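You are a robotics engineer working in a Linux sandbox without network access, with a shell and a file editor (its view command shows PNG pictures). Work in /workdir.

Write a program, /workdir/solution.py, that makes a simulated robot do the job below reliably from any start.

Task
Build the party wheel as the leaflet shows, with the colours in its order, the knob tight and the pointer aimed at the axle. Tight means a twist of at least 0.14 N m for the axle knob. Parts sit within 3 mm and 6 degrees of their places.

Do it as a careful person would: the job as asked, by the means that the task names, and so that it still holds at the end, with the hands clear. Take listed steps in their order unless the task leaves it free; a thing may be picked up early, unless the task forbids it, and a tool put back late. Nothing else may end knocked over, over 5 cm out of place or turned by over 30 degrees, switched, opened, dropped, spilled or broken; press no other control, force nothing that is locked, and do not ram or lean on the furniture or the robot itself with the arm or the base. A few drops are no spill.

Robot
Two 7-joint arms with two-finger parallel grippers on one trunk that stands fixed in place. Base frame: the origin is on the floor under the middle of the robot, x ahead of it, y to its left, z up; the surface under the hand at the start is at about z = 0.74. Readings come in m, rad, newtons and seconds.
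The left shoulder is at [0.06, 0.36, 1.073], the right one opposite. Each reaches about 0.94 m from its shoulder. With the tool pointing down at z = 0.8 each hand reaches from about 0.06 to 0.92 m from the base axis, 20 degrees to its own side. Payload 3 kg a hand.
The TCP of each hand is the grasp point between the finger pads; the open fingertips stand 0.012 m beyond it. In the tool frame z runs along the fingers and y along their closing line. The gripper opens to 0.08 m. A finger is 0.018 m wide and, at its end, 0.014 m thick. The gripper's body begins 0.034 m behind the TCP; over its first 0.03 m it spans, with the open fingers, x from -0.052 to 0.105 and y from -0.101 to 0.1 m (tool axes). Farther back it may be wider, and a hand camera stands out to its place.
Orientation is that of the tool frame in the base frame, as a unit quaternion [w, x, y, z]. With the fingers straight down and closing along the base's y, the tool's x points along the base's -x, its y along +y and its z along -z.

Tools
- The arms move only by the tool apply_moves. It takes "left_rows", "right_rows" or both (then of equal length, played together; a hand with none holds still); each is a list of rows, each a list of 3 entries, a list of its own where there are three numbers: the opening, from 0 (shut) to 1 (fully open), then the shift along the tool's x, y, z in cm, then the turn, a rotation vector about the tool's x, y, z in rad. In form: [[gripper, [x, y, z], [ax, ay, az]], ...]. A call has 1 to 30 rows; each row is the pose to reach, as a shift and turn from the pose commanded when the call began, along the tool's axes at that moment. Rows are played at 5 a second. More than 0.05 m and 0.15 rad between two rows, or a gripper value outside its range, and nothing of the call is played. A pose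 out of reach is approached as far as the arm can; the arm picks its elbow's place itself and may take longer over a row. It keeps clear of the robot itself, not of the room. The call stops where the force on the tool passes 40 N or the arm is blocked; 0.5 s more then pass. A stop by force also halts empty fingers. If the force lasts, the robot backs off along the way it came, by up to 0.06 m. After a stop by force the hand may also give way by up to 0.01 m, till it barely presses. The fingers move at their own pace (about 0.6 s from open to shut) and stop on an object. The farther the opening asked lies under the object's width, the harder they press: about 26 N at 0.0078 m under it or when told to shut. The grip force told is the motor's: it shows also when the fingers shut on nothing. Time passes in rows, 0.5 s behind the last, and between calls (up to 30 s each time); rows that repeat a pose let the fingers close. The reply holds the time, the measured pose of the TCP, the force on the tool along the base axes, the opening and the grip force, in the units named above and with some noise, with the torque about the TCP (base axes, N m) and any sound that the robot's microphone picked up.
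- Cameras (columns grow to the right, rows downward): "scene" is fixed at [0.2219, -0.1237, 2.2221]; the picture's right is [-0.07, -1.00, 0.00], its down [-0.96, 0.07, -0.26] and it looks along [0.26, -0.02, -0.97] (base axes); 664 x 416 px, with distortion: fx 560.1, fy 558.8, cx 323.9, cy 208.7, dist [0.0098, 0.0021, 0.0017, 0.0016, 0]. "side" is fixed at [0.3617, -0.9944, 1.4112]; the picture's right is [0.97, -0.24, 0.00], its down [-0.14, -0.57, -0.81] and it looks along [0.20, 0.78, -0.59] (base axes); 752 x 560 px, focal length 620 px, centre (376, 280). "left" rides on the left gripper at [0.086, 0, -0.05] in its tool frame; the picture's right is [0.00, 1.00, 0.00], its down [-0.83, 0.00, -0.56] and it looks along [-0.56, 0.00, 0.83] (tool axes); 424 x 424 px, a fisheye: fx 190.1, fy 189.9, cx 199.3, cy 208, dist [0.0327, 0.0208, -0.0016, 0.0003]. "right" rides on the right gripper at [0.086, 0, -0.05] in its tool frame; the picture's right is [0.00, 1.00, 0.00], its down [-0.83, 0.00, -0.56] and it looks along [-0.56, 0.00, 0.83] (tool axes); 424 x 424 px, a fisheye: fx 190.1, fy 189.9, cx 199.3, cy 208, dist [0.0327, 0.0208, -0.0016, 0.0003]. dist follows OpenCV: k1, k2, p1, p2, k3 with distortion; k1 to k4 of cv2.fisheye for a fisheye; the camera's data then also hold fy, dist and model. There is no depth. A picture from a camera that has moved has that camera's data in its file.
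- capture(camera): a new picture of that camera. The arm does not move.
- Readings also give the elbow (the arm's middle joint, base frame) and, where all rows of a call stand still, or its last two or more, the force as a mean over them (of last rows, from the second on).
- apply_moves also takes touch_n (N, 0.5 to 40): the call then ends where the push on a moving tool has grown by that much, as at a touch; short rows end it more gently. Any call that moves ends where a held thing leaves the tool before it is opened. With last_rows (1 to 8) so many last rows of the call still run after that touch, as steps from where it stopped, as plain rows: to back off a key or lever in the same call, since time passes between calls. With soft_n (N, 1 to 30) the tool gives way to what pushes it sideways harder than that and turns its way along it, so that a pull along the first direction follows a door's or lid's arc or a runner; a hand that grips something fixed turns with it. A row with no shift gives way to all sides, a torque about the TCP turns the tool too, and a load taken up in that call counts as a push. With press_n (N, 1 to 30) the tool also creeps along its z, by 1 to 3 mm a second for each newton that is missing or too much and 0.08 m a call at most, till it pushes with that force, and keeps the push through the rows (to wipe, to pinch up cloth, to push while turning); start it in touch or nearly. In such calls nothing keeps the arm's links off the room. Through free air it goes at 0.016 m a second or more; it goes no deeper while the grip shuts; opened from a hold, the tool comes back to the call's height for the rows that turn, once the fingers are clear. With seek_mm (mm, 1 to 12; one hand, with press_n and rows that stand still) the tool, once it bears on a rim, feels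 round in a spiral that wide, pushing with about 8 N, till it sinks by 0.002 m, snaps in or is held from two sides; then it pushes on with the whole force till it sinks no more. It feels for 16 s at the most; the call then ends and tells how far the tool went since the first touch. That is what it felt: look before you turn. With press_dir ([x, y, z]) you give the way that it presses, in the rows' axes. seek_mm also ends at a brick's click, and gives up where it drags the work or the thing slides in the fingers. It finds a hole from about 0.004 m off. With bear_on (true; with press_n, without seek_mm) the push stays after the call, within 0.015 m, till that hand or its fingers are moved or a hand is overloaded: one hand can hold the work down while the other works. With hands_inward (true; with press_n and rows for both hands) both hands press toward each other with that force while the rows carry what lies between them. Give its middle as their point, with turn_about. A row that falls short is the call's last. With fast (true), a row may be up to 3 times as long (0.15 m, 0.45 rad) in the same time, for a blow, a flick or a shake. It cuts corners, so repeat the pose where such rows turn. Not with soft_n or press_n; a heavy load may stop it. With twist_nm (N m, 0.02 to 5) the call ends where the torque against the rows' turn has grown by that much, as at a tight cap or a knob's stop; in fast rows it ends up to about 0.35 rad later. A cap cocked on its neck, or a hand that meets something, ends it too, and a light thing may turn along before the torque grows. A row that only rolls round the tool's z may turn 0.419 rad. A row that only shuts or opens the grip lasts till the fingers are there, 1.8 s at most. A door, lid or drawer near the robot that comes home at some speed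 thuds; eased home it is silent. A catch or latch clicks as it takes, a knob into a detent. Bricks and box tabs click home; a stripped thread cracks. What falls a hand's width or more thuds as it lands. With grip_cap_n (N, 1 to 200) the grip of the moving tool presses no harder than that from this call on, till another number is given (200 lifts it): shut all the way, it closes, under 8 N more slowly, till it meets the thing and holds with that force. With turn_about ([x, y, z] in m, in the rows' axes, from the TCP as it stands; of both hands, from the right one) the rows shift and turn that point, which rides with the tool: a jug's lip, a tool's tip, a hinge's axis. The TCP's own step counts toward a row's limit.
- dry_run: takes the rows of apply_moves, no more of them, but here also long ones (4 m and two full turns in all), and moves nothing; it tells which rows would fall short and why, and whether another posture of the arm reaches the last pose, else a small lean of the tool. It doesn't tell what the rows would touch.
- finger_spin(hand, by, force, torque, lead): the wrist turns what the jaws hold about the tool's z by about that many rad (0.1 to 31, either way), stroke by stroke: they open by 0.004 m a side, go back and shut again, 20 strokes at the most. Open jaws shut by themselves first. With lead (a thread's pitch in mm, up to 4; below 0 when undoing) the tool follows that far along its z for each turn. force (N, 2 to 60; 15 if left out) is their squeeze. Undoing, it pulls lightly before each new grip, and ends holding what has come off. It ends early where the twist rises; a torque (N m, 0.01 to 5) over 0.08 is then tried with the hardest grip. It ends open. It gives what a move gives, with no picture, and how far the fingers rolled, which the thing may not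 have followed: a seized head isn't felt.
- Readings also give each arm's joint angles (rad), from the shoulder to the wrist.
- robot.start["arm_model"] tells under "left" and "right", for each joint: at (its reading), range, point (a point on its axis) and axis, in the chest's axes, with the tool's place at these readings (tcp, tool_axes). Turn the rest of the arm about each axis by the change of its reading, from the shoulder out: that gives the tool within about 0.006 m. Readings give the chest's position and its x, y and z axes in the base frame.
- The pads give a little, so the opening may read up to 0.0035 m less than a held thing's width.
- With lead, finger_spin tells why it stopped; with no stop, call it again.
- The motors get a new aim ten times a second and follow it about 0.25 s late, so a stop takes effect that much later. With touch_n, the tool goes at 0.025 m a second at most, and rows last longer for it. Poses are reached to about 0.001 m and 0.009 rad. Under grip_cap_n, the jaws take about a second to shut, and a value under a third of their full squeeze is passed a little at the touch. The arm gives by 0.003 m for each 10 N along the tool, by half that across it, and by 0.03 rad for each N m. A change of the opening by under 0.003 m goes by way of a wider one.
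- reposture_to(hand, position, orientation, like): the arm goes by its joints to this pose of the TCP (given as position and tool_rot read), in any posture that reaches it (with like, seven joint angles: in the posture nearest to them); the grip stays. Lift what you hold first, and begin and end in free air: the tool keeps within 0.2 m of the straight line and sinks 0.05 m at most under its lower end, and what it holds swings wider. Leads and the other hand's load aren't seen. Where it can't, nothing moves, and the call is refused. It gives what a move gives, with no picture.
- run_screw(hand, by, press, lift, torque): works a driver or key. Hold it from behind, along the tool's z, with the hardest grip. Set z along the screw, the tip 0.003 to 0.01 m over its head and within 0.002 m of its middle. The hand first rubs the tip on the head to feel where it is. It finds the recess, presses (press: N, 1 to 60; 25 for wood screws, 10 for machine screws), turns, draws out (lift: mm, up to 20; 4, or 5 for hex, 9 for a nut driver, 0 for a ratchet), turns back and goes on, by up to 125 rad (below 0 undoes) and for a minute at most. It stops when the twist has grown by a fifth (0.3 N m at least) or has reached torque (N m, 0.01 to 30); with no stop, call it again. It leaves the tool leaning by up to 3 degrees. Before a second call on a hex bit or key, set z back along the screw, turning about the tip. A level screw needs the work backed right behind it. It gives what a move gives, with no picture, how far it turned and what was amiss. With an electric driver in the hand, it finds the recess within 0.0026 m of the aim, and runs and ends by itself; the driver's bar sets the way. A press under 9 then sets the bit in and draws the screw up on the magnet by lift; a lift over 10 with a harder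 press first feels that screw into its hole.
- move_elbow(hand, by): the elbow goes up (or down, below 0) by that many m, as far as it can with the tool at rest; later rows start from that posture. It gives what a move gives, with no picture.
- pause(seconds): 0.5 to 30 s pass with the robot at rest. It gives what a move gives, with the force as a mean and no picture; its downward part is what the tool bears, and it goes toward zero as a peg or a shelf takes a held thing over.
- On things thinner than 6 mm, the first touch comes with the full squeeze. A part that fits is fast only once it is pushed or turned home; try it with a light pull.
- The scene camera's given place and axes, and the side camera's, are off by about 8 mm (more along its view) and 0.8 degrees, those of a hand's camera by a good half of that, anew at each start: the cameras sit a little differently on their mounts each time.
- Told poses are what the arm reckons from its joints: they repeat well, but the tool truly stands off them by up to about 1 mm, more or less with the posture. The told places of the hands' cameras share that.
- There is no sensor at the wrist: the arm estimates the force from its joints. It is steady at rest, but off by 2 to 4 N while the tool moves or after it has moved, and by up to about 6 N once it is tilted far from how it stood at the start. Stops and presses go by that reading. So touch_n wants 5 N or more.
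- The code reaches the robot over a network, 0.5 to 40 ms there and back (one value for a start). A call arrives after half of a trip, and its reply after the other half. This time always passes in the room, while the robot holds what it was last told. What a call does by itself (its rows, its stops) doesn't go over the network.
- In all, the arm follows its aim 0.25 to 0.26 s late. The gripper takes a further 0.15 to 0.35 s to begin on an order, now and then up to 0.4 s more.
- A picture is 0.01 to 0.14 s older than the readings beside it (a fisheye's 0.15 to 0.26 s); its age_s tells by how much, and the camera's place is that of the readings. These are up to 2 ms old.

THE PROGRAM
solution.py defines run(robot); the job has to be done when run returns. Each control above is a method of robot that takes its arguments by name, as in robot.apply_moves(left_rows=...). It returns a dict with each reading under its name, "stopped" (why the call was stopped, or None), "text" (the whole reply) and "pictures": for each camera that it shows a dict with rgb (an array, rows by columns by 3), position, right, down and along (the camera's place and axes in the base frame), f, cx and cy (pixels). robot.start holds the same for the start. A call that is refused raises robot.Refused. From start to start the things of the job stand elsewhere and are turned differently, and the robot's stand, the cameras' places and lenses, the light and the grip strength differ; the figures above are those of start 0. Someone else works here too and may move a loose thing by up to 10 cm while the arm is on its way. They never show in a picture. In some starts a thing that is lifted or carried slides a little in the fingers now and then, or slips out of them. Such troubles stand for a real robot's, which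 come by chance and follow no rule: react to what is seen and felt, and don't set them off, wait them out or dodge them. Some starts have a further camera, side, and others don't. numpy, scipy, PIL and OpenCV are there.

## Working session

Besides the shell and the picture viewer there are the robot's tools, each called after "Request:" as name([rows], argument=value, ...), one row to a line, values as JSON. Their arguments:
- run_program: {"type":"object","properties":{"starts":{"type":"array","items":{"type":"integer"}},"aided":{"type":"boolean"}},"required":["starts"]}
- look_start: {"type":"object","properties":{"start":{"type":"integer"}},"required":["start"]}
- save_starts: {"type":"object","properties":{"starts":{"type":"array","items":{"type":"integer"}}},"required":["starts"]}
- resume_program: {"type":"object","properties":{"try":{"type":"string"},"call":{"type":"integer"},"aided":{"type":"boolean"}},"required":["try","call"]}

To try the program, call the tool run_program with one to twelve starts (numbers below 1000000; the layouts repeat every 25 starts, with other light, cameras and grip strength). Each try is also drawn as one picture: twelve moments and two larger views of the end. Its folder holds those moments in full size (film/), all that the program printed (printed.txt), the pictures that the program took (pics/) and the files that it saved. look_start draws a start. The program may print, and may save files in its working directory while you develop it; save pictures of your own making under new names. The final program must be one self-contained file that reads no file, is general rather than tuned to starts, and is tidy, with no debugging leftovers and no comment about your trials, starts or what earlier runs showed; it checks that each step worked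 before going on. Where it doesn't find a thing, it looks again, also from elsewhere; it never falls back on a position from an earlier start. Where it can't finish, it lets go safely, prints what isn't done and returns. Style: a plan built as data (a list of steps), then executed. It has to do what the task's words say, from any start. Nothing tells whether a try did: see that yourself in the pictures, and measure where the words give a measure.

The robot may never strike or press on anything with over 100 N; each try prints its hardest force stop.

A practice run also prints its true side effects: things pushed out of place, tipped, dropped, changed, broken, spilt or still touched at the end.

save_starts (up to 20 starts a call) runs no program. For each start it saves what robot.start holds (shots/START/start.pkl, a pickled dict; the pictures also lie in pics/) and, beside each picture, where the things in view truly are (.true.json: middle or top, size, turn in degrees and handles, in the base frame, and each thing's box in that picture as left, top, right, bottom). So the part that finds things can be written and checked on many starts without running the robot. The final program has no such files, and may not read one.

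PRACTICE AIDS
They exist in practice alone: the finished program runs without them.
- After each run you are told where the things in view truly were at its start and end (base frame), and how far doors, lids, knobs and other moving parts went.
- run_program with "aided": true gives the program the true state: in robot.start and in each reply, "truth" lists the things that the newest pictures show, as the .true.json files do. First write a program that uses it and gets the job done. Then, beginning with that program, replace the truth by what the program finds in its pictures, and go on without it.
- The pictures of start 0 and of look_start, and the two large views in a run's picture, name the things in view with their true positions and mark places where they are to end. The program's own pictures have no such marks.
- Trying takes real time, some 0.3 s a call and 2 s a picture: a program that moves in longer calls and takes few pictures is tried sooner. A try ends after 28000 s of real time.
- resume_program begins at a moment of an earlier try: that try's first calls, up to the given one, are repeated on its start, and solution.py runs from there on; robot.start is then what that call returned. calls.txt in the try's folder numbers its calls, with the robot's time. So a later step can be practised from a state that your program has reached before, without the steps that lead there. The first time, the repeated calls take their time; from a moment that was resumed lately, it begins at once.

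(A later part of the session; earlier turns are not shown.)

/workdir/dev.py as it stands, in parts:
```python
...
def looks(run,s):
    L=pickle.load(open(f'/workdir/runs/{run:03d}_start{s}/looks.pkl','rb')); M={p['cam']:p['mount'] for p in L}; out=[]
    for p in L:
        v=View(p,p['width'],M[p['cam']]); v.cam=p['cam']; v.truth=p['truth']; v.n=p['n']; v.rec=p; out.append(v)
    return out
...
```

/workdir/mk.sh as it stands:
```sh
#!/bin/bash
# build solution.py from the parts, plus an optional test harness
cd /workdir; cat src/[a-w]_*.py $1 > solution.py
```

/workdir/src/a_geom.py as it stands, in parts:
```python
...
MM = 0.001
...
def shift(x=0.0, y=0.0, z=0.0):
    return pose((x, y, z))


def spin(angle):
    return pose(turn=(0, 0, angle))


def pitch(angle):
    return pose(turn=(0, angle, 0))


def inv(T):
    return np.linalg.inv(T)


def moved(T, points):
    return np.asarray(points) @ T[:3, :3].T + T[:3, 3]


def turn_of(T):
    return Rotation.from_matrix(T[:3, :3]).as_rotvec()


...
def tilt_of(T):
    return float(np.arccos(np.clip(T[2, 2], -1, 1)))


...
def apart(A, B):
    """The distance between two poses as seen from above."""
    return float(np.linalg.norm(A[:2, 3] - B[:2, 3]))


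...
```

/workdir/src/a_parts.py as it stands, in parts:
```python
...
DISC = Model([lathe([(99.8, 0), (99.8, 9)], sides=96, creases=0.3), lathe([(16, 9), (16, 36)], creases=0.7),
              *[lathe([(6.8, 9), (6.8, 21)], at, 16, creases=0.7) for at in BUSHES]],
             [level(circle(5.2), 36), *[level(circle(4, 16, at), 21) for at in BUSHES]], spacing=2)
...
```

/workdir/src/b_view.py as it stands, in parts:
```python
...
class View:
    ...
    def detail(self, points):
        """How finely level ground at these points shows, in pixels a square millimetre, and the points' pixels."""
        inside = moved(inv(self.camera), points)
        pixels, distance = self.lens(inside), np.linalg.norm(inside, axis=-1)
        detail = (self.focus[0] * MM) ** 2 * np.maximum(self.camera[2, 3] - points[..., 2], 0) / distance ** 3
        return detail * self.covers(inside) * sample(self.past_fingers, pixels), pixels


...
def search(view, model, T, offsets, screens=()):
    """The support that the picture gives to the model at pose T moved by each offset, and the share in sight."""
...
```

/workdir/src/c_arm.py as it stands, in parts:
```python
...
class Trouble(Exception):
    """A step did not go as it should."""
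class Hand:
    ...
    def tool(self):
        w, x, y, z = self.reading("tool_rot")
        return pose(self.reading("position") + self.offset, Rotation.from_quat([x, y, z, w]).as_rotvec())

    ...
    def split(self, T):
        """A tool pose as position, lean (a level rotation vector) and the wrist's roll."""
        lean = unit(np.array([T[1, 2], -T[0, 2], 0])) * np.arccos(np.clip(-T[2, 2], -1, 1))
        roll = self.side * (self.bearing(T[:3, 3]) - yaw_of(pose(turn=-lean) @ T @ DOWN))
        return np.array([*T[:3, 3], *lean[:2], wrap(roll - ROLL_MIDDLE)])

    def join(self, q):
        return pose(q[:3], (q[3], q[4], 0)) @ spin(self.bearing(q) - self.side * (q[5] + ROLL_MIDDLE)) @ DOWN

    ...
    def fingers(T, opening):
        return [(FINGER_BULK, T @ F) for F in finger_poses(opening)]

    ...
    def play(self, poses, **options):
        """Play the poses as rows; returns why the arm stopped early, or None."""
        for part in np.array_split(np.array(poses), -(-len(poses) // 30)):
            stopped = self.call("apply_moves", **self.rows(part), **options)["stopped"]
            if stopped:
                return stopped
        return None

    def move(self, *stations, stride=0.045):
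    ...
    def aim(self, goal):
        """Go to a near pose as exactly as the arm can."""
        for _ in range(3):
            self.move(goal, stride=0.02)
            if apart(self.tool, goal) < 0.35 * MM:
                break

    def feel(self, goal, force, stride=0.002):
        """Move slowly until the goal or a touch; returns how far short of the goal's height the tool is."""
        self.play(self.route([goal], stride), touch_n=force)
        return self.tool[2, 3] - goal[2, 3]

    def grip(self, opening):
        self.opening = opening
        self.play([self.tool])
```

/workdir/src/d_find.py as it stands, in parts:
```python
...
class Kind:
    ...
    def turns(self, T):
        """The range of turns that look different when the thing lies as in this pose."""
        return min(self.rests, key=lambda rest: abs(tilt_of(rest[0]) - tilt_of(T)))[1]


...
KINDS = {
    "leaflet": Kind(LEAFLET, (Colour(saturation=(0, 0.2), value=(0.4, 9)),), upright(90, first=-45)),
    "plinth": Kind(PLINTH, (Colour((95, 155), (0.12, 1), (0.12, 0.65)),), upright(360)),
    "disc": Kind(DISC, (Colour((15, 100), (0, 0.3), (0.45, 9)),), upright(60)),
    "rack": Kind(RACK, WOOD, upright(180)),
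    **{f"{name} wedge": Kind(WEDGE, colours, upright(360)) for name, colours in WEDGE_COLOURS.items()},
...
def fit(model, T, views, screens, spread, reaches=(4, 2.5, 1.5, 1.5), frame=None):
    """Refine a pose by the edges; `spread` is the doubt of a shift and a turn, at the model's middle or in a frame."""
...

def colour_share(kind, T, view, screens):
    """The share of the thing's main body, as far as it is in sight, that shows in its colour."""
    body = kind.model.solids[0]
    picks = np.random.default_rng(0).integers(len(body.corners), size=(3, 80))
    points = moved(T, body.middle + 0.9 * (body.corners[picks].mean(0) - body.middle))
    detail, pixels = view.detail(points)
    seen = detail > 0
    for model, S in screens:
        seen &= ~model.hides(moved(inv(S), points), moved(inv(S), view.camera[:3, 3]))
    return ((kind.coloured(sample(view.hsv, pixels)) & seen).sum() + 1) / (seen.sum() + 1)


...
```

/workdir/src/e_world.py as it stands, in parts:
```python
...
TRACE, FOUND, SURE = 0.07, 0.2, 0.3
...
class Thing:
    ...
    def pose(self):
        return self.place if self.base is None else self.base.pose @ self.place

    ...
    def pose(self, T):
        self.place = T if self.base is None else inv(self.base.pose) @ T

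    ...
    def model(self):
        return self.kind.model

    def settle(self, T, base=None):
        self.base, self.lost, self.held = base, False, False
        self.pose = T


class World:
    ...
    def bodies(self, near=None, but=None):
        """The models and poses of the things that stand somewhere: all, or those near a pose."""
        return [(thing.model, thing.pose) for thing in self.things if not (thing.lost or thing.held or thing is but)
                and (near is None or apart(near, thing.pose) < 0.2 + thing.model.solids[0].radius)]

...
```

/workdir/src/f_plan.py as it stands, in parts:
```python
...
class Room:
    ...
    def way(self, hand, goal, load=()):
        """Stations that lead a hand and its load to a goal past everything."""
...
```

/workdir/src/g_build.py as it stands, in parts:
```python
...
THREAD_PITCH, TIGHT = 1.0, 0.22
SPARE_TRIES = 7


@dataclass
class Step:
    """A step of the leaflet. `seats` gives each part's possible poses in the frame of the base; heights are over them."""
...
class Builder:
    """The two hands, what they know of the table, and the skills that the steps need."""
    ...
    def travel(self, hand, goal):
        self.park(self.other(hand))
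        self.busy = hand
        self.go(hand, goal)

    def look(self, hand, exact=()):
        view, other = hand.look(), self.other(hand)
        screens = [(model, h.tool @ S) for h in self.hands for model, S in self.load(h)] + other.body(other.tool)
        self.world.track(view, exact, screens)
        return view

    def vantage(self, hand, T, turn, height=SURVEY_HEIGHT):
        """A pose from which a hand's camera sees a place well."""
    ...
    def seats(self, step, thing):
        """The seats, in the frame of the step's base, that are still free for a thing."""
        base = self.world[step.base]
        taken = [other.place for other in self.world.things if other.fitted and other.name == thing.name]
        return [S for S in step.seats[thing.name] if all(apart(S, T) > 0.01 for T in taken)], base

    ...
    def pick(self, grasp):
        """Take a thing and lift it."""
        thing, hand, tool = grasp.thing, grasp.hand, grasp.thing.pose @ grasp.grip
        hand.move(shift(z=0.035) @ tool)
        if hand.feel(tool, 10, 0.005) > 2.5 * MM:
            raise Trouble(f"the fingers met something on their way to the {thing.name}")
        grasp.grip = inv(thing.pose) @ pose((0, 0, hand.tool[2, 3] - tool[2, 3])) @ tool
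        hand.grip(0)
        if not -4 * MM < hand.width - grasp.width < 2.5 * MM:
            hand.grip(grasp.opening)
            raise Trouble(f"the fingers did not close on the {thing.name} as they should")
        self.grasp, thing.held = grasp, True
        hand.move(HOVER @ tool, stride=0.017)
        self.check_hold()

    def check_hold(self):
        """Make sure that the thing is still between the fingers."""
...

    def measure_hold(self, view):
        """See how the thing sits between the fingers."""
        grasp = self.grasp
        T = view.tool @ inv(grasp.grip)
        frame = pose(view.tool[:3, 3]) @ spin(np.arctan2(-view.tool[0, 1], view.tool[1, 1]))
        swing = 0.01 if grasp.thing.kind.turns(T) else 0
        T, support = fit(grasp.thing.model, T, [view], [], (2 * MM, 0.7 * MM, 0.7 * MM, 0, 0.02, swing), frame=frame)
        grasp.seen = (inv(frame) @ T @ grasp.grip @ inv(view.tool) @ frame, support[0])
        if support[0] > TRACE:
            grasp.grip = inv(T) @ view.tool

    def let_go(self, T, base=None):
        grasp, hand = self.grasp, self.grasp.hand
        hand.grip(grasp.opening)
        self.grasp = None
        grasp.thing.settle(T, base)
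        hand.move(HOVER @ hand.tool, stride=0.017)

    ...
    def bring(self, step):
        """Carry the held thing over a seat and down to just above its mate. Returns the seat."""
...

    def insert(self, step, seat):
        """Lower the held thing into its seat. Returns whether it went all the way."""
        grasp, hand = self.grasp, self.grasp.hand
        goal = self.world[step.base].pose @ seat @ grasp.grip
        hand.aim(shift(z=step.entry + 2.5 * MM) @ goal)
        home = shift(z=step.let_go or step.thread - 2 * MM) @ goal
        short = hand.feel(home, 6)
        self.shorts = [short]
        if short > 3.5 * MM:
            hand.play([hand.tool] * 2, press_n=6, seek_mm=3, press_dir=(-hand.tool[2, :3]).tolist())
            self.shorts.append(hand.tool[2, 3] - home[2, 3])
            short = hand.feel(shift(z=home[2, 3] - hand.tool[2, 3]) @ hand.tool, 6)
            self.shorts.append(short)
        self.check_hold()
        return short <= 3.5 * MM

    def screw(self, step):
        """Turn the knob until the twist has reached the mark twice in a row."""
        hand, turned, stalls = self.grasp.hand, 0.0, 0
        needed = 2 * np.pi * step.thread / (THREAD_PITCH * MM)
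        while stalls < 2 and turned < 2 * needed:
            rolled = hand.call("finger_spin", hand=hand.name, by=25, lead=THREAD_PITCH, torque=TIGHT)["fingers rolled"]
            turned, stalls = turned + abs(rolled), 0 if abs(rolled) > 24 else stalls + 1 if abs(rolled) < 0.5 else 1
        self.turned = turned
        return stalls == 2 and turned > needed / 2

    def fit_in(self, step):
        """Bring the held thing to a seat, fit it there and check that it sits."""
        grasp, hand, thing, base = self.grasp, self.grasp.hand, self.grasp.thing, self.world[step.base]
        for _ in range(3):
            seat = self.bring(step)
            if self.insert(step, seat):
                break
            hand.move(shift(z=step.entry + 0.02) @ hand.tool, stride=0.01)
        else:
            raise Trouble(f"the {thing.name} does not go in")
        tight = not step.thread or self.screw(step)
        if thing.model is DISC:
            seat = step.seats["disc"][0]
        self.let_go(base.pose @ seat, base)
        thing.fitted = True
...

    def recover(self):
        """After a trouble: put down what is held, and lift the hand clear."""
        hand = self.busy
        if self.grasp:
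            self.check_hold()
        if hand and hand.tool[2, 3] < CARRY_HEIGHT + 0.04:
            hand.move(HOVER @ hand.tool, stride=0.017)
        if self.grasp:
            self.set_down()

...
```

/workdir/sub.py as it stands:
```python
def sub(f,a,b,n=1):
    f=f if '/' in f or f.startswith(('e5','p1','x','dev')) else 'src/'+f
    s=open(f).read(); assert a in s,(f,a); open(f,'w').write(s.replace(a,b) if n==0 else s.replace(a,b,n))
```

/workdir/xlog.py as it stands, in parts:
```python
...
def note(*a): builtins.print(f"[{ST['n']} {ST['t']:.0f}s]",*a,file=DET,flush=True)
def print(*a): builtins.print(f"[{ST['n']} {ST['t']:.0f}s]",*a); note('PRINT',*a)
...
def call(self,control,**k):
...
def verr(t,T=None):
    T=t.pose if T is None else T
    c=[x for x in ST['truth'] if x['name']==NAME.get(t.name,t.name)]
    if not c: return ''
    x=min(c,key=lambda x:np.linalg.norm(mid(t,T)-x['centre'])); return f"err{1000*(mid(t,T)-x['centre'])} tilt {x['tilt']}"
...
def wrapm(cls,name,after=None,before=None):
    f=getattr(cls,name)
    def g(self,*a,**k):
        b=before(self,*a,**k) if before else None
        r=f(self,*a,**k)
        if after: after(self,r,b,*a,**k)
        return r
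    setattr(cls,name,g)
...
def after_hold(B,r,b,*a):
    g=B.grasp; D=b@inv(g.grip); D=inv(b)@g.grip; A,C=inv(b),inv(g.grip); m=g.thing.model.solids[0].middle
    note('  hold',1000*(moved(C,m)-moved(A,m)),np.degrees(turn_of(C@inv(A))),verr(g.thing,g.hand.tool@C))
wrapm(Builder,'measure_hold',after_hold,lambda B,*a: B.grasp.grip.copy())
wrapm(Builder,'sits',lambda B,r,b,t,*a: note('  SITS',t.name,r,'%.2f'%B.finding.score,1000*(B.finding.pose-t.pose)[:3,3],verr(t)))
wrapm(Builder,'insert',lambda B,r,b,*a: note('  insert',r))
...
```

```bash
cd /workdir && cat > xtmp.py <<'EOF'
from sub import sub
sub('d_find.py','''def colour_share(''','''def in_fingers(kind, T, view, aside, sag, tip):
    """The pose of a held thing, which may have gone aside, sagged or tipped between the pads by about these amounts."""
    frame = pose(view.tool[:3, 3]) @ spin(np.arctan2(-view.tool[0, 1], view.tool[1, 1]))
    ticks = np.linspace(-2.5, 2.5, 31)
    offsets = np.array(list(itertools.product(aside * ticks[::3], [0], sag * ticks)))
    tried = []
    for angle in tip * ticks[::3]:
        tipped = frame @ pitch(angle) @ inv(frame) @ T
        support = search(view, kind.model, tipped, offsets @ frame[:3, :3].T, view.fingers())[0]
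        change = np.linalg.norm(offsets, axis=1) / (2 * MM) + abs(angle) / 0.07
        merit = support - 0.015 * ((offsets[:, 0] / aside) ** 2 + (angle / tip) ** 2) - 0.04 * np.minimum(change, 1)
        tried.append((merit.max(), frame @ pose(offsets[merit.argmax()]) @ inv(frame) @ tipped))
    spread = (min(aside, MM), 0.7 * MM, min(sag, MM), 0, min(tip, 0.02), 0.01 if kind.turns(T) else 0)
    T, support = fit(kind.model, max(tried, key=lambda t: t[0])[1], [view], [], spread, (2.5, 1.5, 1.5), frame)
    return T, support[0]


def colour_share(''')
sub('g_build.py','''        grasp.grip = inv(thing.pose) @ pose((0, 0, hand.tool[2, 3] - tool[2, 3])) @ tool
        hand.grip(0)
        if not -4 * MM < hand.width - grasp.width < 2.5 * MM:
            hand.grip(grasp.opening)
            raise Trouble(f"the fingers did not close on the {thing.name} as they should")
        self.grasp, thing.held = grasp, True
''','''        hand.grip(0)
        if not -4 * MM < hand.width - grasp.width < 2.5 * MM:
            hand.grip(grasp.opening)
            thing.lost = True
            raise Trouble(f"the fingers did not close on the {thing.name} as they should")
        grasp.grip = grasp.grip @ pose((inv(tool) @ hand.tool)[:3, 3] * (1, 0, 1))
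        self.grasp, thing.held = grasp, True
        self.measure_hold(hand.look(), JUST_TAKEN)
''')
s=open('src/g_build.py').read()
a=s.index('    def measure_hold'); b=s.index('    def let_go')
s=s[:a]+'''    def measure_hold(self, view, play=CARRIED):
        """See how the thing sits between the fingers."""
        grasp = self.grasp
        T, support = in_fingers(grasp.thing.kind, view.tool @ inv(grasp.grip), view, *play)
        if support > TRACE:
            grasp.grip = inv(T) @ view.tool

'''+s[b:]
a=s.index('    def insert'); b=s.index('    def recover')
s=s[:a]+'''    def insert(self, step, seat):
        """Lower the held thing into its seat. Returns whether it went all the way."""
        grasp, hand = self.grasp, self.grasp.hand
        goal = self.world[step.base].pose @ seat
        hand.aim(shift(z=step.entry + 2.5 * MM) @ goal @ grasp.grip)
        home = shift(z=step.let_go or step.thread - 2 * MM) @ goal @ grasp.grip
        short = hand.feel(home, 6)
        if short > 3.5 * MM:
            hand.play([hand.tool] * 2, press_n=6, seek_mm=3, press_dir=(-hand.tool[2, :3]).tolist())
            short = hand.feel(shift(z=home[2, 3] - hand.tool[2, 3]) @ hand.tool, 6)
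            self.check_hold()
            view = hand.look()
            T, _ = in_fingers(grasp.thing.kind, view.tool @ inv(grasp.grip), view, *CARRIED)
            if tilt_of(T) > 0.22:
                return False
        self.check_hold()
        return short <= 3.5 * MM

    def screw(self, step):
        """Turn the knob until it has gone down its thread and stays put under the twist asked for."""
        hand, turned, stops = self.grasp.hand, 0.0, 0
        needed = 2 * np.pi * step.thread / (THREAD_PITCH * MM)
        for _ in range(10):
            reply = hand.call("finger_spin", hand=hand.name, by=25, lead=THREAD_PITCH, torque=TIGHT)
            turned += abs(reply["fingers rolled"])
            stops = stops + 1 if "torque" in (reply["stopped"] or "") else 0
            if stops > 1 and abs(reply["fingers rolled"]) < 0.8 or turned > 2 * needed:
                break
        return stops > 1 and turned > needed / 2

    def fit_in(self, step):
        """Bring the held thing to a seat, fit it there and check that it sits."""
        grasp, hand, thing, base = self.grasp, self.grasp.hand, self.grasp.thing, self.world[step.base]
        for _ in range(2):
            seat = self.bring(step)
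            if self.insert(step, seat):
                break
            hand.move(shift(z=step.entry + 0.02) @ hand.tool, stride=0.01)
            self.check_hold()
            self.measure_hold(self.look(hand), KNOCKED)
        else:
            raise Trouble(f"the {thing.name} does not go in")
        tight = not step.thread or self.screw(step)
        if thing.model is DISC:
            seat = step.seats["disc"][0]
        self.let_go(base.pose @ seat, base)
        thing.fitted = True
        if not (self.sits(thing, hand) and tight):
            thing.settle(thing.pose)
            thing.fitted, thing.lost = False, True
            raise Trouble(f"the {thing.name} does not sit right")

    def sits(self, thing, hand):
        """Whether a thing shows in its seat; in doubt the hand looks from more sides."""
        wheel, views, roll = [self.world["plinth"], self.world["disc"]], [], hand.split(hand.tool)[5]
        for turn in (0, 1.3, 2.2):
            if turn:
                self.travel(hand, self.vantage(hand, thing.pose, roll - turn * np.sign(roll), thing.pose[2, 3] + 0.09))
            views.append(self.look(hand, wheel))
            there, near = (examine(thing.kind, thing.pose, views, self.world.bodies(thing.pose, thing), doubt)
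                           for doubt in (MM, 5 * MM))
            if (there.score > (FOUND if turn else SURE) and apart(there.pose, thing.pose) < 2.2 * MM
                    and there.score > 0.8 * near.score):
                return True
        return False

'''+s[b:]
open('src/g_build.py','w').write(s)
sub('g_build.py','''SPARE_TRIES = 7
''','''SPARE_TRIES = 7

# How far a thing may go aside, sag and tip between the pads.
JUST_TAKEN, CARRIED, KNOCKED = (2 * MM, 0.5 * MM, 0.01), (0.4 * MM, 7 * MM, 0.15), (2 * MM, 7 * MM, 0.2)
''')
sub('xlog.py',"""wrapm(Builder,'sits',lambda B,r,b,t,*a: note('  SITS',t.name,r,'%.2f'%B.finding.score,1000*(B.finding.pose-t.pose)[:3,3],verr(t)))""",
"""_si=Builder.sits
def si(B,t,hand):
    global examine
    e=examine; R=[]
    def ex(kind,T,V,S,doubt=None):
        r=e(kind,T,V,S,doubt)
        if kind is t.kind and doubt in (MM,5*MM) and np.allclose(T,t.pose): R.append('%.2f/%.1f'%(r.score,1000*apart(r.pose,T)))
        return r
    examine=ex
    try: r=_si(B,t,hand)
    finally: examine=e
    note('  SITS',t.name,r,' '.join(R),verr(t)); return r
Builder.sits=si""")
sub('xlog.py',"""note('  hold',1000*(moved(C,m)-moved(A,m)),np.degrees(turn_of(C@inv(A))),verr(g.thing,g.hand.tool@C))""",
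"""note('  hold',g.thing.name,'J' if a[1:]==(JUST_TAKEN,) else 'K' if a[1:]==(KNOCKED,) else 'C',1000*(moved(C,m)-moved(A,m)),np.degrees(turn_of(C@inv(A))),verr(g.thing,g.hand.tool@C),'vs %.0f'%np.degrees(tilt_of(g.hand.tool@C)))""")
EOF
python xtmp.py && ./mk.sh xlog.py && cat > q3.py <<'EOF'
from dev import *
import sys
for run,s in ((19,110),(19,101)):
    for v in looks(run,s):
        h=v.rec['held']
        if h and h[1]==v.cam:
            kind=KINDS[h[0]]; T=v.tool@inv(h[2]); t0=time.time(); S,sup=in_fingers(kind,T,v,*CARRIED); m=kind.model.solids[0].middle
            d=1000*(moved(S,m)-moved(T,m))@v.tool[:3,:3]; a=np.degrees(turn_of(S@inv(T))@v.tool[:3,:3])
            if np.abs(d).max()>1 or np.abs(a).max()>1.5: print(s,v.n,h[0],'%.2f'%sup,d.round(1),a.round(1),'%.2fs'%(time.time()-t0))
EOF
OMP_NUM_THREADS=1 python q3.py
```

```text
110 71 orange wedge 0.65 [ 0.6 -0.1 -1.3] [-0.   1.1 -0.4] 0.05s
110 103 blue wedge 0.63 [ 0.6  0.1 -1. ] [0.  1.4 0. ] 0.05s
110 152 purple wedge 0.53 [-0.2 -0.1 -1.1] [-0.1 -0.7  0.3] 0.06s
110 169 peg 0.52 [-0.2  0.4 12. ] [ 0.  -3.1  0. ] 0.06s
110 171 peg 0.42 [-0.4  0.3 11.2] [-0.  -3.8 -0. ] 0.06s
110 179 peg 0.43 [-1.   0.   6.5] [-0.  -8.8 -0. ] 0.05s
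110 181 peg 0.39 [-1.4 -0.   6.3] [-0.  -9.1 -0. ] 0.05s
110 190 peg 0.34 [-1.8  0.2 -0.2] [  0.  -13.4   0. ] 0.05s
110 192 peg 0.33 [-1.6 -0.  -0.2] [ -0.  -13.2  -0. ] 0.06s
101 99 orange wedge 0.63 [ 0.2 -0.1 -1. ] [ 0.   1.2 -0.3] 0.05s
101 178 peg 0.46 [-0.4 -0.3 -1.5] [ 0.  -3.6  0. ] 0.05s
101 212 peg 0.30 [-1.4 -0.1 -2.6] [  0. -13.   0.] 0.04s
101 214 peg 0.36 [-1.4 -0.1 -3.3] [  0.  -12.8  -0. ] 0.06s
101 296 knob 0.41 [ 0.3 -0.  -1.1] [ 0. -0.  0.] 0.05s
```

Request:
run_program(starts=[110,125,130,133,138,149], aided=true)

```text
start 110: the program ran to its end; ended at 524 s after 301 calls; force stops 0; side effects: none; picture: runs/020_start110/film.png
truly, at the start (base frame, m): wheel plinth middle [0.484, -0.144, 0.78], turned 165.0 degrees; bearing ring middle [0.661, -0.105, 0.745], turned -73.0 degrees; wheel disc middle [0.567, 0.254, 0.758], turned -44.0 degrees; red wedge middle [0.496, -0.453, 0.751], turned -91.0 degrees; wheel peg middle [0.83, 0.212, 0.756], turned -113.0 degrees; yellow wedge middle [0.608, -0.304, 0.751], turned -11.0 degrees; wheel peg middle [0.837, 0.417, 0.756], turned 97.0 degrees; blue wedge middle [0.624, -0.402, 0.751], turned -16.0 degrees; wheel peg middle [0.799, -0.073, 0.756], turned -59.0 degrees; orange wedge middle [0.501, -0.301, 0.751], turned 9.0 degrees; wheel peg middle [0.734, -0.001, 0.756], turned -93.0 degrees; green wedge middle [0.734, -0.371, 0.751], turned -2.0 degrees; wheel peg middle [0.914, 0.206, 0.756], turned -27.0 degrees; purple wedge middle [0.832, -0.518, 0.751], turned -135.0 degrees; wheel peg middle [0.62, 0.087, 0.756], turned -17.0 degrees; hub washer middle [0.543, 0.049, 0.744], turned 48.0 degrees
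truly, at the end (base frame, m): wheel plinth middle [0.484, -0.144, 0.78], turned 165.0 degrees; bearing ring middle [0.513, -0.152, 0.763], turned -43.0 degrees; wheel disc middle [0.514, -0.152, 0.786], turned -77.0 degrees; red wedge middle [0.528, -0.105, 0.788], turned 163.0 degrees; wheel peg middle [0.52, -0.05, 0.746], turned -48.0 degrees; yellow wedge middle [0.481, -0.117, 0.788], turned -137.0 degrees; wheel peg middle [0.446, -0.215, 0.793], turned -107.0 degrees; blue wedge middle [0.467, -0.163, 0.788], turned -78.0 degrees; wheel peg middle [0.493, -0.063, 0.793], turned -136.0 degrees; orange wedge middle [0.5, -0.198, 0.788], turned -17.0 degrees; wheel peg middle [0.581, -0.09, 0.793], turned -79.0 degrees; green wedge middle [0.546, -0.187, 0.788], turned 43.0 degrees; wheel peg middle [0.426, -0.126, 0.793], turned 19.0 degrees; purple wedge middle [0.561, -0.141, 0.788], turned 103.0 degrees; wheel peg middle [0.534, -0.242, 0.794], turned -47.0 degrees; hub washer middle [0.543, 0.049, 0.744], turned 48.0 degrees
[228 380s] pegs into the rim: the left arm stopped: stopped in row 13 (left hand): the held thing left the tool; the commanded pose is now the measured one
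[228 380s] pegs into the rim: the peg slipped out of the fingers
[252 418s] pegs into the rim: the peg slipped out of the fingers
[253 419s] pegs into the rim: the left arm stopped: stopped in row 1 (left hand): the held thing left the tool; the commanded pose is now the measured one
[283 476s] pegs into the rim: no hand can bring the peg to its place
[284 486s] pegs into the rim: no hand can bring the peg to its place
[284 486s] pegs into the rim: no hand can bring the peg to its place
[284 486s] pegs into the rim: no hand can bring the peg to its place
[284 486s] pegs into the rim: no hand can bring the peg to its place
[284 486s] pegs into the rim: no hand can bring the peg to its place
[284 486s] pegs into the rim: no hand can bring the peg to its place
[284 486s] pegs into the rim: no hand can bring the peg to its place
[284 486s] pegs into the rim: no hand can bring the peg to its place
[284 486s] pegs into the rim: no hand can bring the peg to its place
[284 486s] Stopped: no hand can bring the peg to its place. Not done: pegs into the rim; washer onto the axle; knob screwed tight; post into the socket; pointer onto the post.
[286 524s] cpu 175

start 125: the program ran to its end; ended at 866 s after 408 calls; force stops 0; side effects: none; picture: runs/020_start125/film.png
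truly, at the start (base frame, m): wheel plinth middle [0.504, -0.078, 0.78], turned 2.0 degrees; bearing ring middle [0.726, -0.015, 0.745], turned -25.0 degrees; wheel disc middle [0.53, 0.151, 0.758], turned 98.0 degrees; red wedge middle [0.386, -0.292, 0.751], turned -142.0 degrees; wheel peg middle [0.669, -0.045, 0.756], turned 71.0 degrees; yellow wedge middle [0.502, -0.261, 0.751], turned 13.0 degrees; wheel peg middle [0.777, 0.122, 0.746], turned 20.0 degrees; blue wedge middle [0.53, -0.361, 0.751], turned -94.0 degrees; wheel peg middle [0.818, 0.191, 0.756], turned 115.0 degrees; orange wedge middle [0.746, -0.493, 0.751], turned 80.0 degrees; wheel peg middle [0.863, 0.29, 0.756], turned 59.0 degrees; green wedge middle [0.694, -0.235, 0.751], turned 68.0 degrees; wheel peg middle [0.784, -0.065, 0.756], turned 156.0 degrees; purple wedge middle [0.575, -0.566, 0.751], turned -77.0 degrees; wheel peg middle [0.812, 0.241, 0.756], turned 81.0 degrees; hub washer middle [0.803, -0.074, 0.744], turned -10.0 degrees
truly, at the end (base frame, m): wheel plinth middle [0.421, -0.036, 0.78], turned 3.0 degrees; bearing ring middle [0.39, -0.038, 0.763], turned 48.0 degrees; wheel disc middle [0.39, -0.037, 0.786], turned 61.0 degrees; red wedge middle [0.391, -0.085, 0.788], turned 1.0 degrees; wheel peg middle [0.437, -0.116, 0.793], turned 73.0 degrees; yellow wedge middle [0.432, -0.061, 0.788], turned 61.0 degrees; wheel peg middle [0.345, -0.118, 0.793], turned -157.0 degrees; blue wedge middle [0.432, -0.012, 0.788], turned 120.0 degrees; wheel peg middle [0.299, -0.039, 0.793], turned -5.0 degrees; orange wedge middle [0.389, 0.012, 0.788], turned -179.0 degrees; wheel peg middle [0.483, -0.036, 0.793], turned 164.0 degrees; green wedge middle [0.347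, -0.013, 0.788], turned -119.0 degrees; wheel peg middle [0.435, 0.043, 0.793], turned -156.0 degrees; purple wedge middle [0.35, -0.062, 0.788], turned -59.0 degrees; wheel peg middle [0.343, 0.042, 0.793], turned 34.0 degrees; hub washer middle [0.391, -0.038, 0.808], turned -84.0 degrees
[31 72s] moved plinth 94 err[1.1 0.7 0. ] tilt 0
[108 197s] wedges into the disc: the blue wedge can't be brought to its place
[239 401s] moved peg 55 err[-7.  54.2 -0.2] tilt 90
[256 429s] moved peg 51 err[ 7.7  5.9 -0.2] tilt 90
[385 858s] The party wheel is built.
[387 866s] cpu 105

start 130: the program ran to its end; ended at 651 s after 363 calls; force stops 0; side effects: none; picture: runs/020_start130/film.png
truly, at the start (base frame, m): wheel plinth middle [0.617, -0.06, 0.78], turned -1.0 degrees; bearing ring middle [0.901, 0.224, 0.745], turned 8.0 degrees; wheel disc middle [0.516, 0.305, 0.758], turned 48.0 degrees; red wedge middle [0.673, -0.26, 0.751], turned -97.0 degrees; wheel peg middle [0.768, 0.066, 0.756], turned 12.0 degrees; yellow wedge middle [0.781, -0.305, 0.751], turned 83.0 degrees; wheel peg middle [0.734, 0.048, 0.756], turned 58.0 degrees; blue wedge middle [0.68, -0.363, 0.751], turned -146.0 degrees; wheel peg middle [0.639, 0.121, 0.756], turned -43.0 degrees; orange wedge middle [0.716, -0.528, 0.751], turned 126.0 degrees; wheel peg middle [0.869, 0.345, 0.756], turned -106.0 degrees; green wedge middle [0.448, -0.403, 0.751], turned -82.0 degrees; wheel peg middle [0.702, 0.215, 0.756], turned 175.0 degrees; purple wedge middle [0.452, -0.26, 0.751], turned -28.0 degrees; wheel peg middle [0.73, 0.447, 0.756], turned 158.0 degrees; hub washer middle [0.796, 0.006, 0.744], turned 147.0 degrees
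truly, at the end (base frame, m): wheel plinth middle [0.617, -0.061, 0.78], turned -1.0 degrees; wheel disc middle [0.586, -0.06, 0.786], turned 3.0 degrees; red wedge middle [0.589, -0.108, 0.788], turned 3.0 degrees; yellow wedge middle [0.63, -0.082, 0.788], turned 63.0 degrees; wheel peg middle [0.494, -0.065, 0.793], turned -154.0 degrees; blue wedge middle [0.627, -0.033, 0.788], turned 123.0 degrees; wheel peg middle [0.544, -0.143, 0.793], turned 47.0 degrees; orange wedge middle [0.584, -0.012, 0.788], turned -177.0 degrees; wheel peg middle [0.536, 0.017, 0.793], turned -71.0 degrees; green wedge middle [0.544, -0.039, 0.788], turned -117.0 degrees; purple wedge middle [0.545, -0.086, 0.788], turned -57.0 degrees; wheel peg middle [0.678, -0.055, 0.794], turned 144.0 degrees; hub washer middle [0.796, 0.006, 0.744], turned 147.0 degrees; pointer post middle [0.802, -0.19, 0.78], turned -92.0 degrees; pointer middle [0.914, -0.362, 0.745], turned 12.0 degrees; axle knob middle [0.773, -0.132, 0.75], turned 26.0 degrees
[190 332s] pegs into the rim: the peg does not sit right
[229 387s] pegs into the rim: the peg does not sit right
[254 425s] pegs into the rim: the peg does not sit right
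[314 550s] moved peg 147 err[ 0.8  0.  -0.2] tilt 90
[314 550s] moved peg 73 err[ 6.5  2.7 -0.2] tilt 90
[316 560s] moved peg 40 err[-0.2 -0.6 -0.2] tilt 90
[342 605s] pegs into the rim: no hand can bring the peg to its place
[343 614s] pegs into the rim: no hand can bring the peg to its place
[343 614s] pegs into the rim: no hand can bring the peg to its place
[343 614s] pegs into the rim: no hand can bring the peg to its place
[343 614s] pegs into the rim: no hand can bring the peg to its place
[343 614s] pegs into the rim: no hand can bring the peg to its place
[343 614s] pegs into the rim: no hand can bring the peg to its place
[343 614s] pegs into the rim: no hand can bring the peg to its place
[343 614s] pegs into the rim: no hand can bring the peg to its place
[343 614s] Stopped: no hand can bring the peg to its place. Not done: pegs into the rim; washer onto the axle; knob screwed tight; post into the socket; pointer onto the post.
[345 651s] cpu 212

start 133: the program ran to its end; ended at 866 s after 424 calls; force stops 0; side effects: none; picture: runs/020_start133/film.png
truly, at the start (base frame, m): wheel plinth middle [0.553, -0.113, 0.78], turned -3.0 degrees; bearing ring middle [0.78, -0.044, 0.745], turned 119.0 degrees; wheel disc middle [0.587, 0.235, 0.758], turned 155.0 degrees; red wedge middle [0.657, -0.368, 0.751], turned 51.0 degrees; wheel peg middle [0.823, -0.149, 0.756], turned -24.0 degrees; yellow wedge middle [0.704, -0.654, 0.751], turned 164.0 degrees; wheel peg middle [0.713, 0.075, 0.756], turned 132.0 degrees; blue wedge middle [0.427, -0.552, 0.751], turned -24.0 degrees; wheel peg middle [0.749, -0.101, 0.756], turned 149.0 degrees; orange wedge middle [0.523, -0.356, 0.751], turned -162.0 degrees; wheel peg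 middle [0.572, -0.001, 0.756], turned -108.0 degrees; green wedge middle [0.898, -0.49, 0.751], turned 43.0 degrees; wheel peg middle [0.892, 0.127, 0.756], turned 64.0 degrees; purple wedge middle [0.537, -0.527, 0.751], turned 83.0 degrees; wheel peg middle [0.775, -0.177, 0.756], turned 39.0 degrees; hub washer middle [0.814, -0.228, 0.744], turned 31.0 degrees
truly, at the end (base frame, m): wheel plinth middle [0.553, -0.114, 0.78], turned -3.0 degrees; bearing ring middle [0.522, -0.112, 0.763], turned 57.0 degrees; wheel disc middle [0.522, -0.112, 0.786], turned 118.0 degrees; red wedge middle [0.521, -0.16, 0.788], turned -2.0 degrees; wheel peg middle [0.431, -0.109, 0.793], turned -69.0 degrees; yellow wedge middle [0.564, -0.138, 0.788], turned 58.0 degrees; wheel peg middle [0.572, -0.034, 0.793], turned 130.0 degrees; blue wedge middle [0.566, -0.089, 0.788], turned 118.0 degrees; wheel peg middle [0.473, -0.19, 0.793], turned 162.0 degrees; orange wedge middle [0.525, -0.062, 0.788], turned 178.0 degrees; wheel peg middle [0.48, -0.031, 0.793], turned -110.0 degrees; green wedge middle [0.481, -0.086, 0.788], turned -123.0 degrees; wheel peg middle [0.565, -0.194, 0.793], turned 107.0 degrees; purple wedge middle [0.48, -0.135, 0.788], turned -63.0 degrees; wheel peg middle [0.614, -0.116, 0.793], turned 8.0 degrees; hub washer middle [0.523, -0.111, 0.808], turned 58.0 degrees
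[140 255s] wedges into the disc: the right arm stopped: stopped in row 14 (right hand): the held thing left the tool; the commanded pose is now the measured one
[140 255s] wedges into the disc: the yellow wedge slipped out of the fingers
[402 860s] The party wheel is built.
[404 866s] cpu 105

start 138: the program ran to its end; ended at 660 s after 385 calls; force stops 0; side effects: none; picture: runs/020_start138/film.png
truly, at the start (base frame, m): wheel plinth middle [0.498, -0.026, 0.78], turned -28.0 degrees; bearing ring middle [0.742, 0.014, 0.745], turned 168.0 degrees; wheel disc middle [0.499, 0.302, 0.758], turned 39.0 degrees; red wedge middle [0.666, -0.249, 0.751], turned 20.0 degrees; wheel peg middle [0.81, -0.006, 0.756], turned -111.0 degrees; yellow wedge middle [0.782, -0.413, 0.751], turned -100.0 degrees; wheel peg middle [0.799, 0.317, 0.756], turned 87.0 degrees; blue wedge middle [0.637, -0.359, 0.751], turned -89.0 degrees; wheel peg middle [0.748, 0.431, 0.746], turned -177.0 degrees; orange wedge middle [0.584, -0.485, 0.751], turned 84.0 degrees; wheel peg middle [0.802, 0.26, 0.756], turned 169.0 degrees; green wedge middle [0.689, -0.514, 0.751], turned -104.0 degrees; wheel peg middle [0.801, -0.173, 0.756], turned -61.0 degrees; purple wedge middle [0.412, -0.426, 0.751], turned -41.0 degrees; wheel peg middle [0.683, -0.084, 0.756], turned -97.0 degrees; hub washer middle [0.575, -0.252, 0.744], turned 51.0 degrees
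truly, at the end (base frame, m): wheel plinth middle [0.496, -0.025, 0.78], turned -28.0 degrees; bearing ring middle [0.47, -0.011, 0.763], turned -101.0 degrees; wheel disc middle [0.469, -0.011, 0.786], turned 30.0 degrees; red wedge middle [0.445, -0.052, 0.788], turned -30.0 degrees; wheel peg middle [0.549, 0.034, 0.793], turned 145.0 degrees; yellow wedge middle [0.493, -0.053, 0.788], turned 30.0 degrees; wheel peg middle [0.482, -0.1, 0.793], turned 6.0 degrees; blue wedge middle [0.517, -0.011, 0.788], turned 90.0 degrees; wheel peg middle [0.389, -0.056, 0.793], turned 60.0 degrees; orange wedge middle [0.494, 0.031, 0.788], turned 149.0 degrees; wheel peg middle [0.452, 0.081, 0.793], turned 61.0 degrees; green wedge middle [0.445, 0.032, 0.788], turned -151.0 degrees; wheel peg middle [0.549, -0.058, 0.793], turned -1.0 degrees; purple wedge middle [0.422, -0.011, 0.788], turned -91.0 degrees; wheel peg middle [0.391, 0.036, 0.793], turned -19.0 degrees; hub washer middle [0.575, -0.252, 0.744], turned 51.0 degrees
[25 64s] moved ring 84 err[-7.9 -3.   0. ] tilt 0
[111 218s] wedges into the disc: the purple wedge can't be brought to its place
[309 529s] pegs into the rim: the peg does not sit right
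[339 581s] pegs into the rim: not found: peg
[367 628s] pegs into the rim: no hand can bring the peg to its place
[367 628s] pegs into the rim: no hand can bring the peg to its place
[367 628s] pegs into the rim: no hand can bring the peg to its place
[367 628s] pegs into the rim: no hand can bring the peg to its place
[367 628s] pegs into the rim: no hand can bring the peg to its place
[367 628s] pegs into the rim: no hand can bring the peg to its place
[367 628s] pegs into the rim: no hand can bring the peg to its place
[367 628s] pegs into the rim: no hand can bring the peg to its place
[367 628s] pegs into the rim: no hand can bring the peg to its place
[367 628s] pegs into the rim: no hand can bring the peg to its place
[367 628s] pegs into the rim: no hand can bring the peg to its place
[367 628s] pegs into the rim: no hand can bring the peg to its place
[367 628s] Stopped: no hand can bring the peg to its place. Not done: pegs into the rim; washer onto the axle; knob screwed tight; post into the socket; pointer onto the post.
[368 660s] cpu 198

start 149: the program ran to its end; ended at 659 s after 368 calls; force stops 0; side effects: none; picture: runs/020_start149/film.png
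truly, at the start (base frame, m): wheel plinth middle [0.465, -0.097, 0.78], turned 102.0 degrees; bearing ring middle [0.922, 0.181, 0.745], turned 126.0 degrees; wheel disc middle [0.548, 0.176, 0.758], turned -176.0 degrees; red wedge middle [0.942, -0.352, 0.751], turned 176.0 degrees; wheel peg middle [0.625, 0.413, 0.756], turned -16.0 degrees; yellow wedge middle [0.643, -0.065, 0.751], turned -100.0 degrees; wheel peg middle [0.674, 0.336, 0.756], turned 176.0 degrees; blue wedge middle [0.674, -0.349, 0.751], turned -67.0 degrees; wheel peg middle [0.711, -0.119, 0.756], turned -120.0 degrees; orange wedge middle [0.568, -0.409, 0.751], turned -104.0 degrees; wheel peg middle [0.743, -0.095, 0.756], turned -20.0 degrees; green wedge middle [0.882, -0.495, 0.751], turned -53.0 degrees; wheel peg middle [0.744, 0.041, 0.756], turned -63.0 degrees; purple wedge middle [0.59, -0.658, 0.751], turned 101.0 degrees; wheel peg middle [0.684, -0.169, 0.756], turned -110.0 degrees; hub washer middle [0.607, -0.182, 0.744], turned 15.0 degrees
truly, at the end (base frame, m): wheel plinth middle [0.465, -0.097, 0.78], turned 102.0 degrees; bearing ring middle [0.471, -0.126, 0.763], turned -115.0 degrees; wheel disc middle [0.471, -0.127, 0.786], turned 161.0 degrees; red wedge middle [0.519, -0.118, 0.788], turned 102.0 degrees; wheel peg middle [0.558, -0.156, 0.793], turned -35.0 degrees; yellow wedge middle [0.486, -0.081, 0.788], turned 161.0 degrees; wheel peg middle [0.562, -0.126, 0.793], turned 177.0 degrees; blue wedge middle [0.44, -0.092, 0.788], turned -139.0 degrees; wheel peg middle [0.489, -0.217, 0.793], turned -79.0 degrees; orange wedge middle [0.424, -0.137, 0.788], turned -79.0 degrees; wheel peg middle [0.54, -0.067, 0.793], turned -50.0 degrees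; green wedge middle [0.456, -0.173, 0.788], turned -19.0 degrees; wheel peg middle [0.384, -0.098, 0.794], turned -137.0 degrees; purple wedge middle [0.503, -0.164, 0.788], turned 41.0 degrees; wheel peg middle [0.453, -0.037, 0.793], turned -52.0 degrees; hub washer middle [0.607, -0.182, 0.744], turned 15.0 degrees
[317 563s] pegs into the rim: the peg does not sit right
[345 626s] pegs into the rim: no hand can bring the peg to its place
[345 626s] pegs into the rim: no hand can bring the peg to its place
[345 626s] pegs into the rim: no hand can bring the peg to its place
[345 626s] pegs into the rim: no hand can bring the peg to its place
[345 626s] pegs into the rim: no hand can bring the peg to its place
[345 626s] pegs into the rim: no hand can bring the peg to its place
[345 626s] pegs into the rim: no hand can bring the peg to its place
[345 626s] pegs into the rim: no hand can bring the peg to its place
[345 626s] pegs into the rim: no hand can bring the peg to its place
[345 626s] pegs into the rim: no hand can bring the peg to its place
[345 626s] pegs into the rim: no hand can bring the peg to its place
[345 626s] Stopped: no hand can bring the peg to its place. Not done: pegs into the rim; washer onto the axle; knob screwed tight; post into the socket; pointer onto the post.
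[346 659s] cpu 421
```

```bash
cd /workdir && cat > lg.sh <<'EOF'
#!/bin/bash
# lg.sh run start from to [pattern]
f=$(ls -d runs/0$1_start$2)/detail.txt
awk -v a=$3 -v b=$4 '{n=substr($1,2)+0} n>=a && n<=b' $f | grep -E "${5:-.}" | sed "s/, 'press_dir[^}]*//; s/ q \[[^]]*\]//; s/; the commanded pose.*//; s/  */ /g; s/the force on the tool changed by as much as was asked/TOUCH/; s/the [a-z]* tool went since the first touch/went/; s/stopped in row/row/; s/ ([a-z]* hand)//; s/plinth s-1.00 [^;]*; //" | cut -c1-${W:-170}
EOF
chmod +x lg.sh; ./lg.sh 20 130 150 256 'CHOOSE|hold|SITS|insert|PRINT|seek'
```

```text
[151 271s] SITS green wedge True 0.60/1.1 0.60/1.1 err[ 0.1 -0.5 -0.1] tilt 0
[151 271s] CHOOSE orange wedge right at [ 716.9 -528.2] lean 0 roll 51 cost 0.2 slack 0.121 
[157 280s] hold orange wedge J [0.2 0.1 0.2] [-0. 0.2 -0. ] err[-0. 0.3 -0.7] tilt 0 vs 0
[160 287s] hold orange wedge C [ 0.4 -0. -0.1] [0. 0.8 0.1] err[-0.8 -0.3 -0.6] tilt 0 vs 1
[162 290s] hold orange wedge C [ 0.1 -0.1 -0.2] [-0. 0.1 -0.1] err[-0.6 0.4 -0.8] tilt 1 vs 0
[164 293s] insert True
[167 296s] SITS orange wedge True 0.52/0.9 0.52/0.9 err[-0.2 -0.1 -0.1] tilt 0
[168 303s] CHOOSE peg left at [735.1 47.6] lean 0 roll 80 cost 0.1 slack 0.056 
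[174 312s] hold peg J [-0.8 0.1 -1. ] [-0. -0.1 0. ] err[ 0.1 -1.3 0.1] tilt 0 vs 0
[177 316s] hold peg C [-0.3 0.1 0.3] [-0. -0.4 0. ] err[-0.6 -1.7 -0.5] tilt 0 vs 0
[179 318s] hold peg C [ 0.2 -0. -0.6] [-0. 0.4 0. ] err[ 0.3 -1.8 -0.1] tilt 0 vs 0
[183 324s] insert True
[190 332s] SITS peg False 0.05/1.2 0.41/6.5 0.08/1.7 0.35/5.6 0.12/1.8 0.38/7.8 err[-6.2 -5.7 0.8] tilt 0
[190 332s] PRINT pegs into the rim: the peg does not sit right
[191 335s] CHOOSE peg left at [640.2 120.4] lean 0 roll 38 cost 0.0 slack 0.171 
[197 345s] hold peg J [-0.1 -0.1 -0.2] [-0. -0.2 0. ] err[ 1.5 -1.4 -0.3] tilt 0 vs 0
[200 348s] hold peg C [-0.6 -0. 0.4] [-0. -0.7 0. ] err[ 1.4 -1.1 -0.1] tilt 0 vs 1
[202 350s] hold peg C [-0.1 0. 0.2] [ 0. -0.3 -0. ] err[ 1.2 -1.9 -0.1] tilt 1 vs 1
[204 354s] insert True
[207 357s] SITS peg True 0.33/1.4 0.33/1.4 err[ 0.6 -1.6 0.8] tilt 0
[207 357s] CHOOSE peg left at [769. 65.1] lean 0 roll 52 cost 0.3 slack 0.032 
[213 365s] hold peg J [ 0.2 0.1 -0.9] [ 0. 0.1 -0. ] err[ 0.6 -1.5 0.2] tilt 0 vs 0
[216 370s] hold peg C [-0.3 -0. 0.4] [-0. -0.5 -0. ] err[ 0.2 -1.6 0.3] tilt 1 vs 1
[218 372s] hold peg C [-0.1 0.2 0.1] [ 0. -0.4 -0. ] err[ 0.6 -1.8 -0.2] tilt 1 vs 0
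[222 378s] insert True
[229 387s] SITS peg False 0.03/2.1 0.56/7.2 0.03/1.9 0.16/6.5 0.14/1.1 0.17/5.3 err[8.2 4.8 0.8] tilt 0
[229 387s] PRINT pegs into the rim: the peg does not sit right
[230 389s] CHOOSE peg left at [702.2 214.8] lean 0 roll 47 cost 0.1 slack 0.140 
[236 399s] hold peg J [-0.2 -0. -0.1] [-0. -0.1 -0. ] err[ 1.6 -1.2 -0.6] tilt 0 vs 0
[239 403s] hold peg C [-0. 0.1 0.1] [ 0. -0. -0.] err[ 0.5 -1.4 -0.4] tilt 0 vs 0
[241 405s] hold peg C [-0.1 0. 0.1] [ 0. -0.1 0. ] err[ 0.5 -1.3 -0.7] tilt 0 vs 1
[245 415s] l 2 {'press_n': 6, 'seek_mm': 3} [542.8 24.3 61. ] F [-0.8 -1.3 1.6] w 11.0 went: [0.0011, 0.0032, -0.0183] | heard: thud, thud | row 2: it sank and bears agai
[247 416s] insert True
[254 425s] SITS peg False -0.00/1.3 0.00/4.9 -0.02/1.3 0.01/3.1 0.04/1.4 0.11/3.3 err[-6.2 -9.1 0.8] tilt 0
[254 425s] PRINT pegs into the rim: the peg does not sit right
[255 427s] CHOOSE peg left at [869.8 344.8] lean 15 roll 149 cost 1.3 slack 0.030 
```

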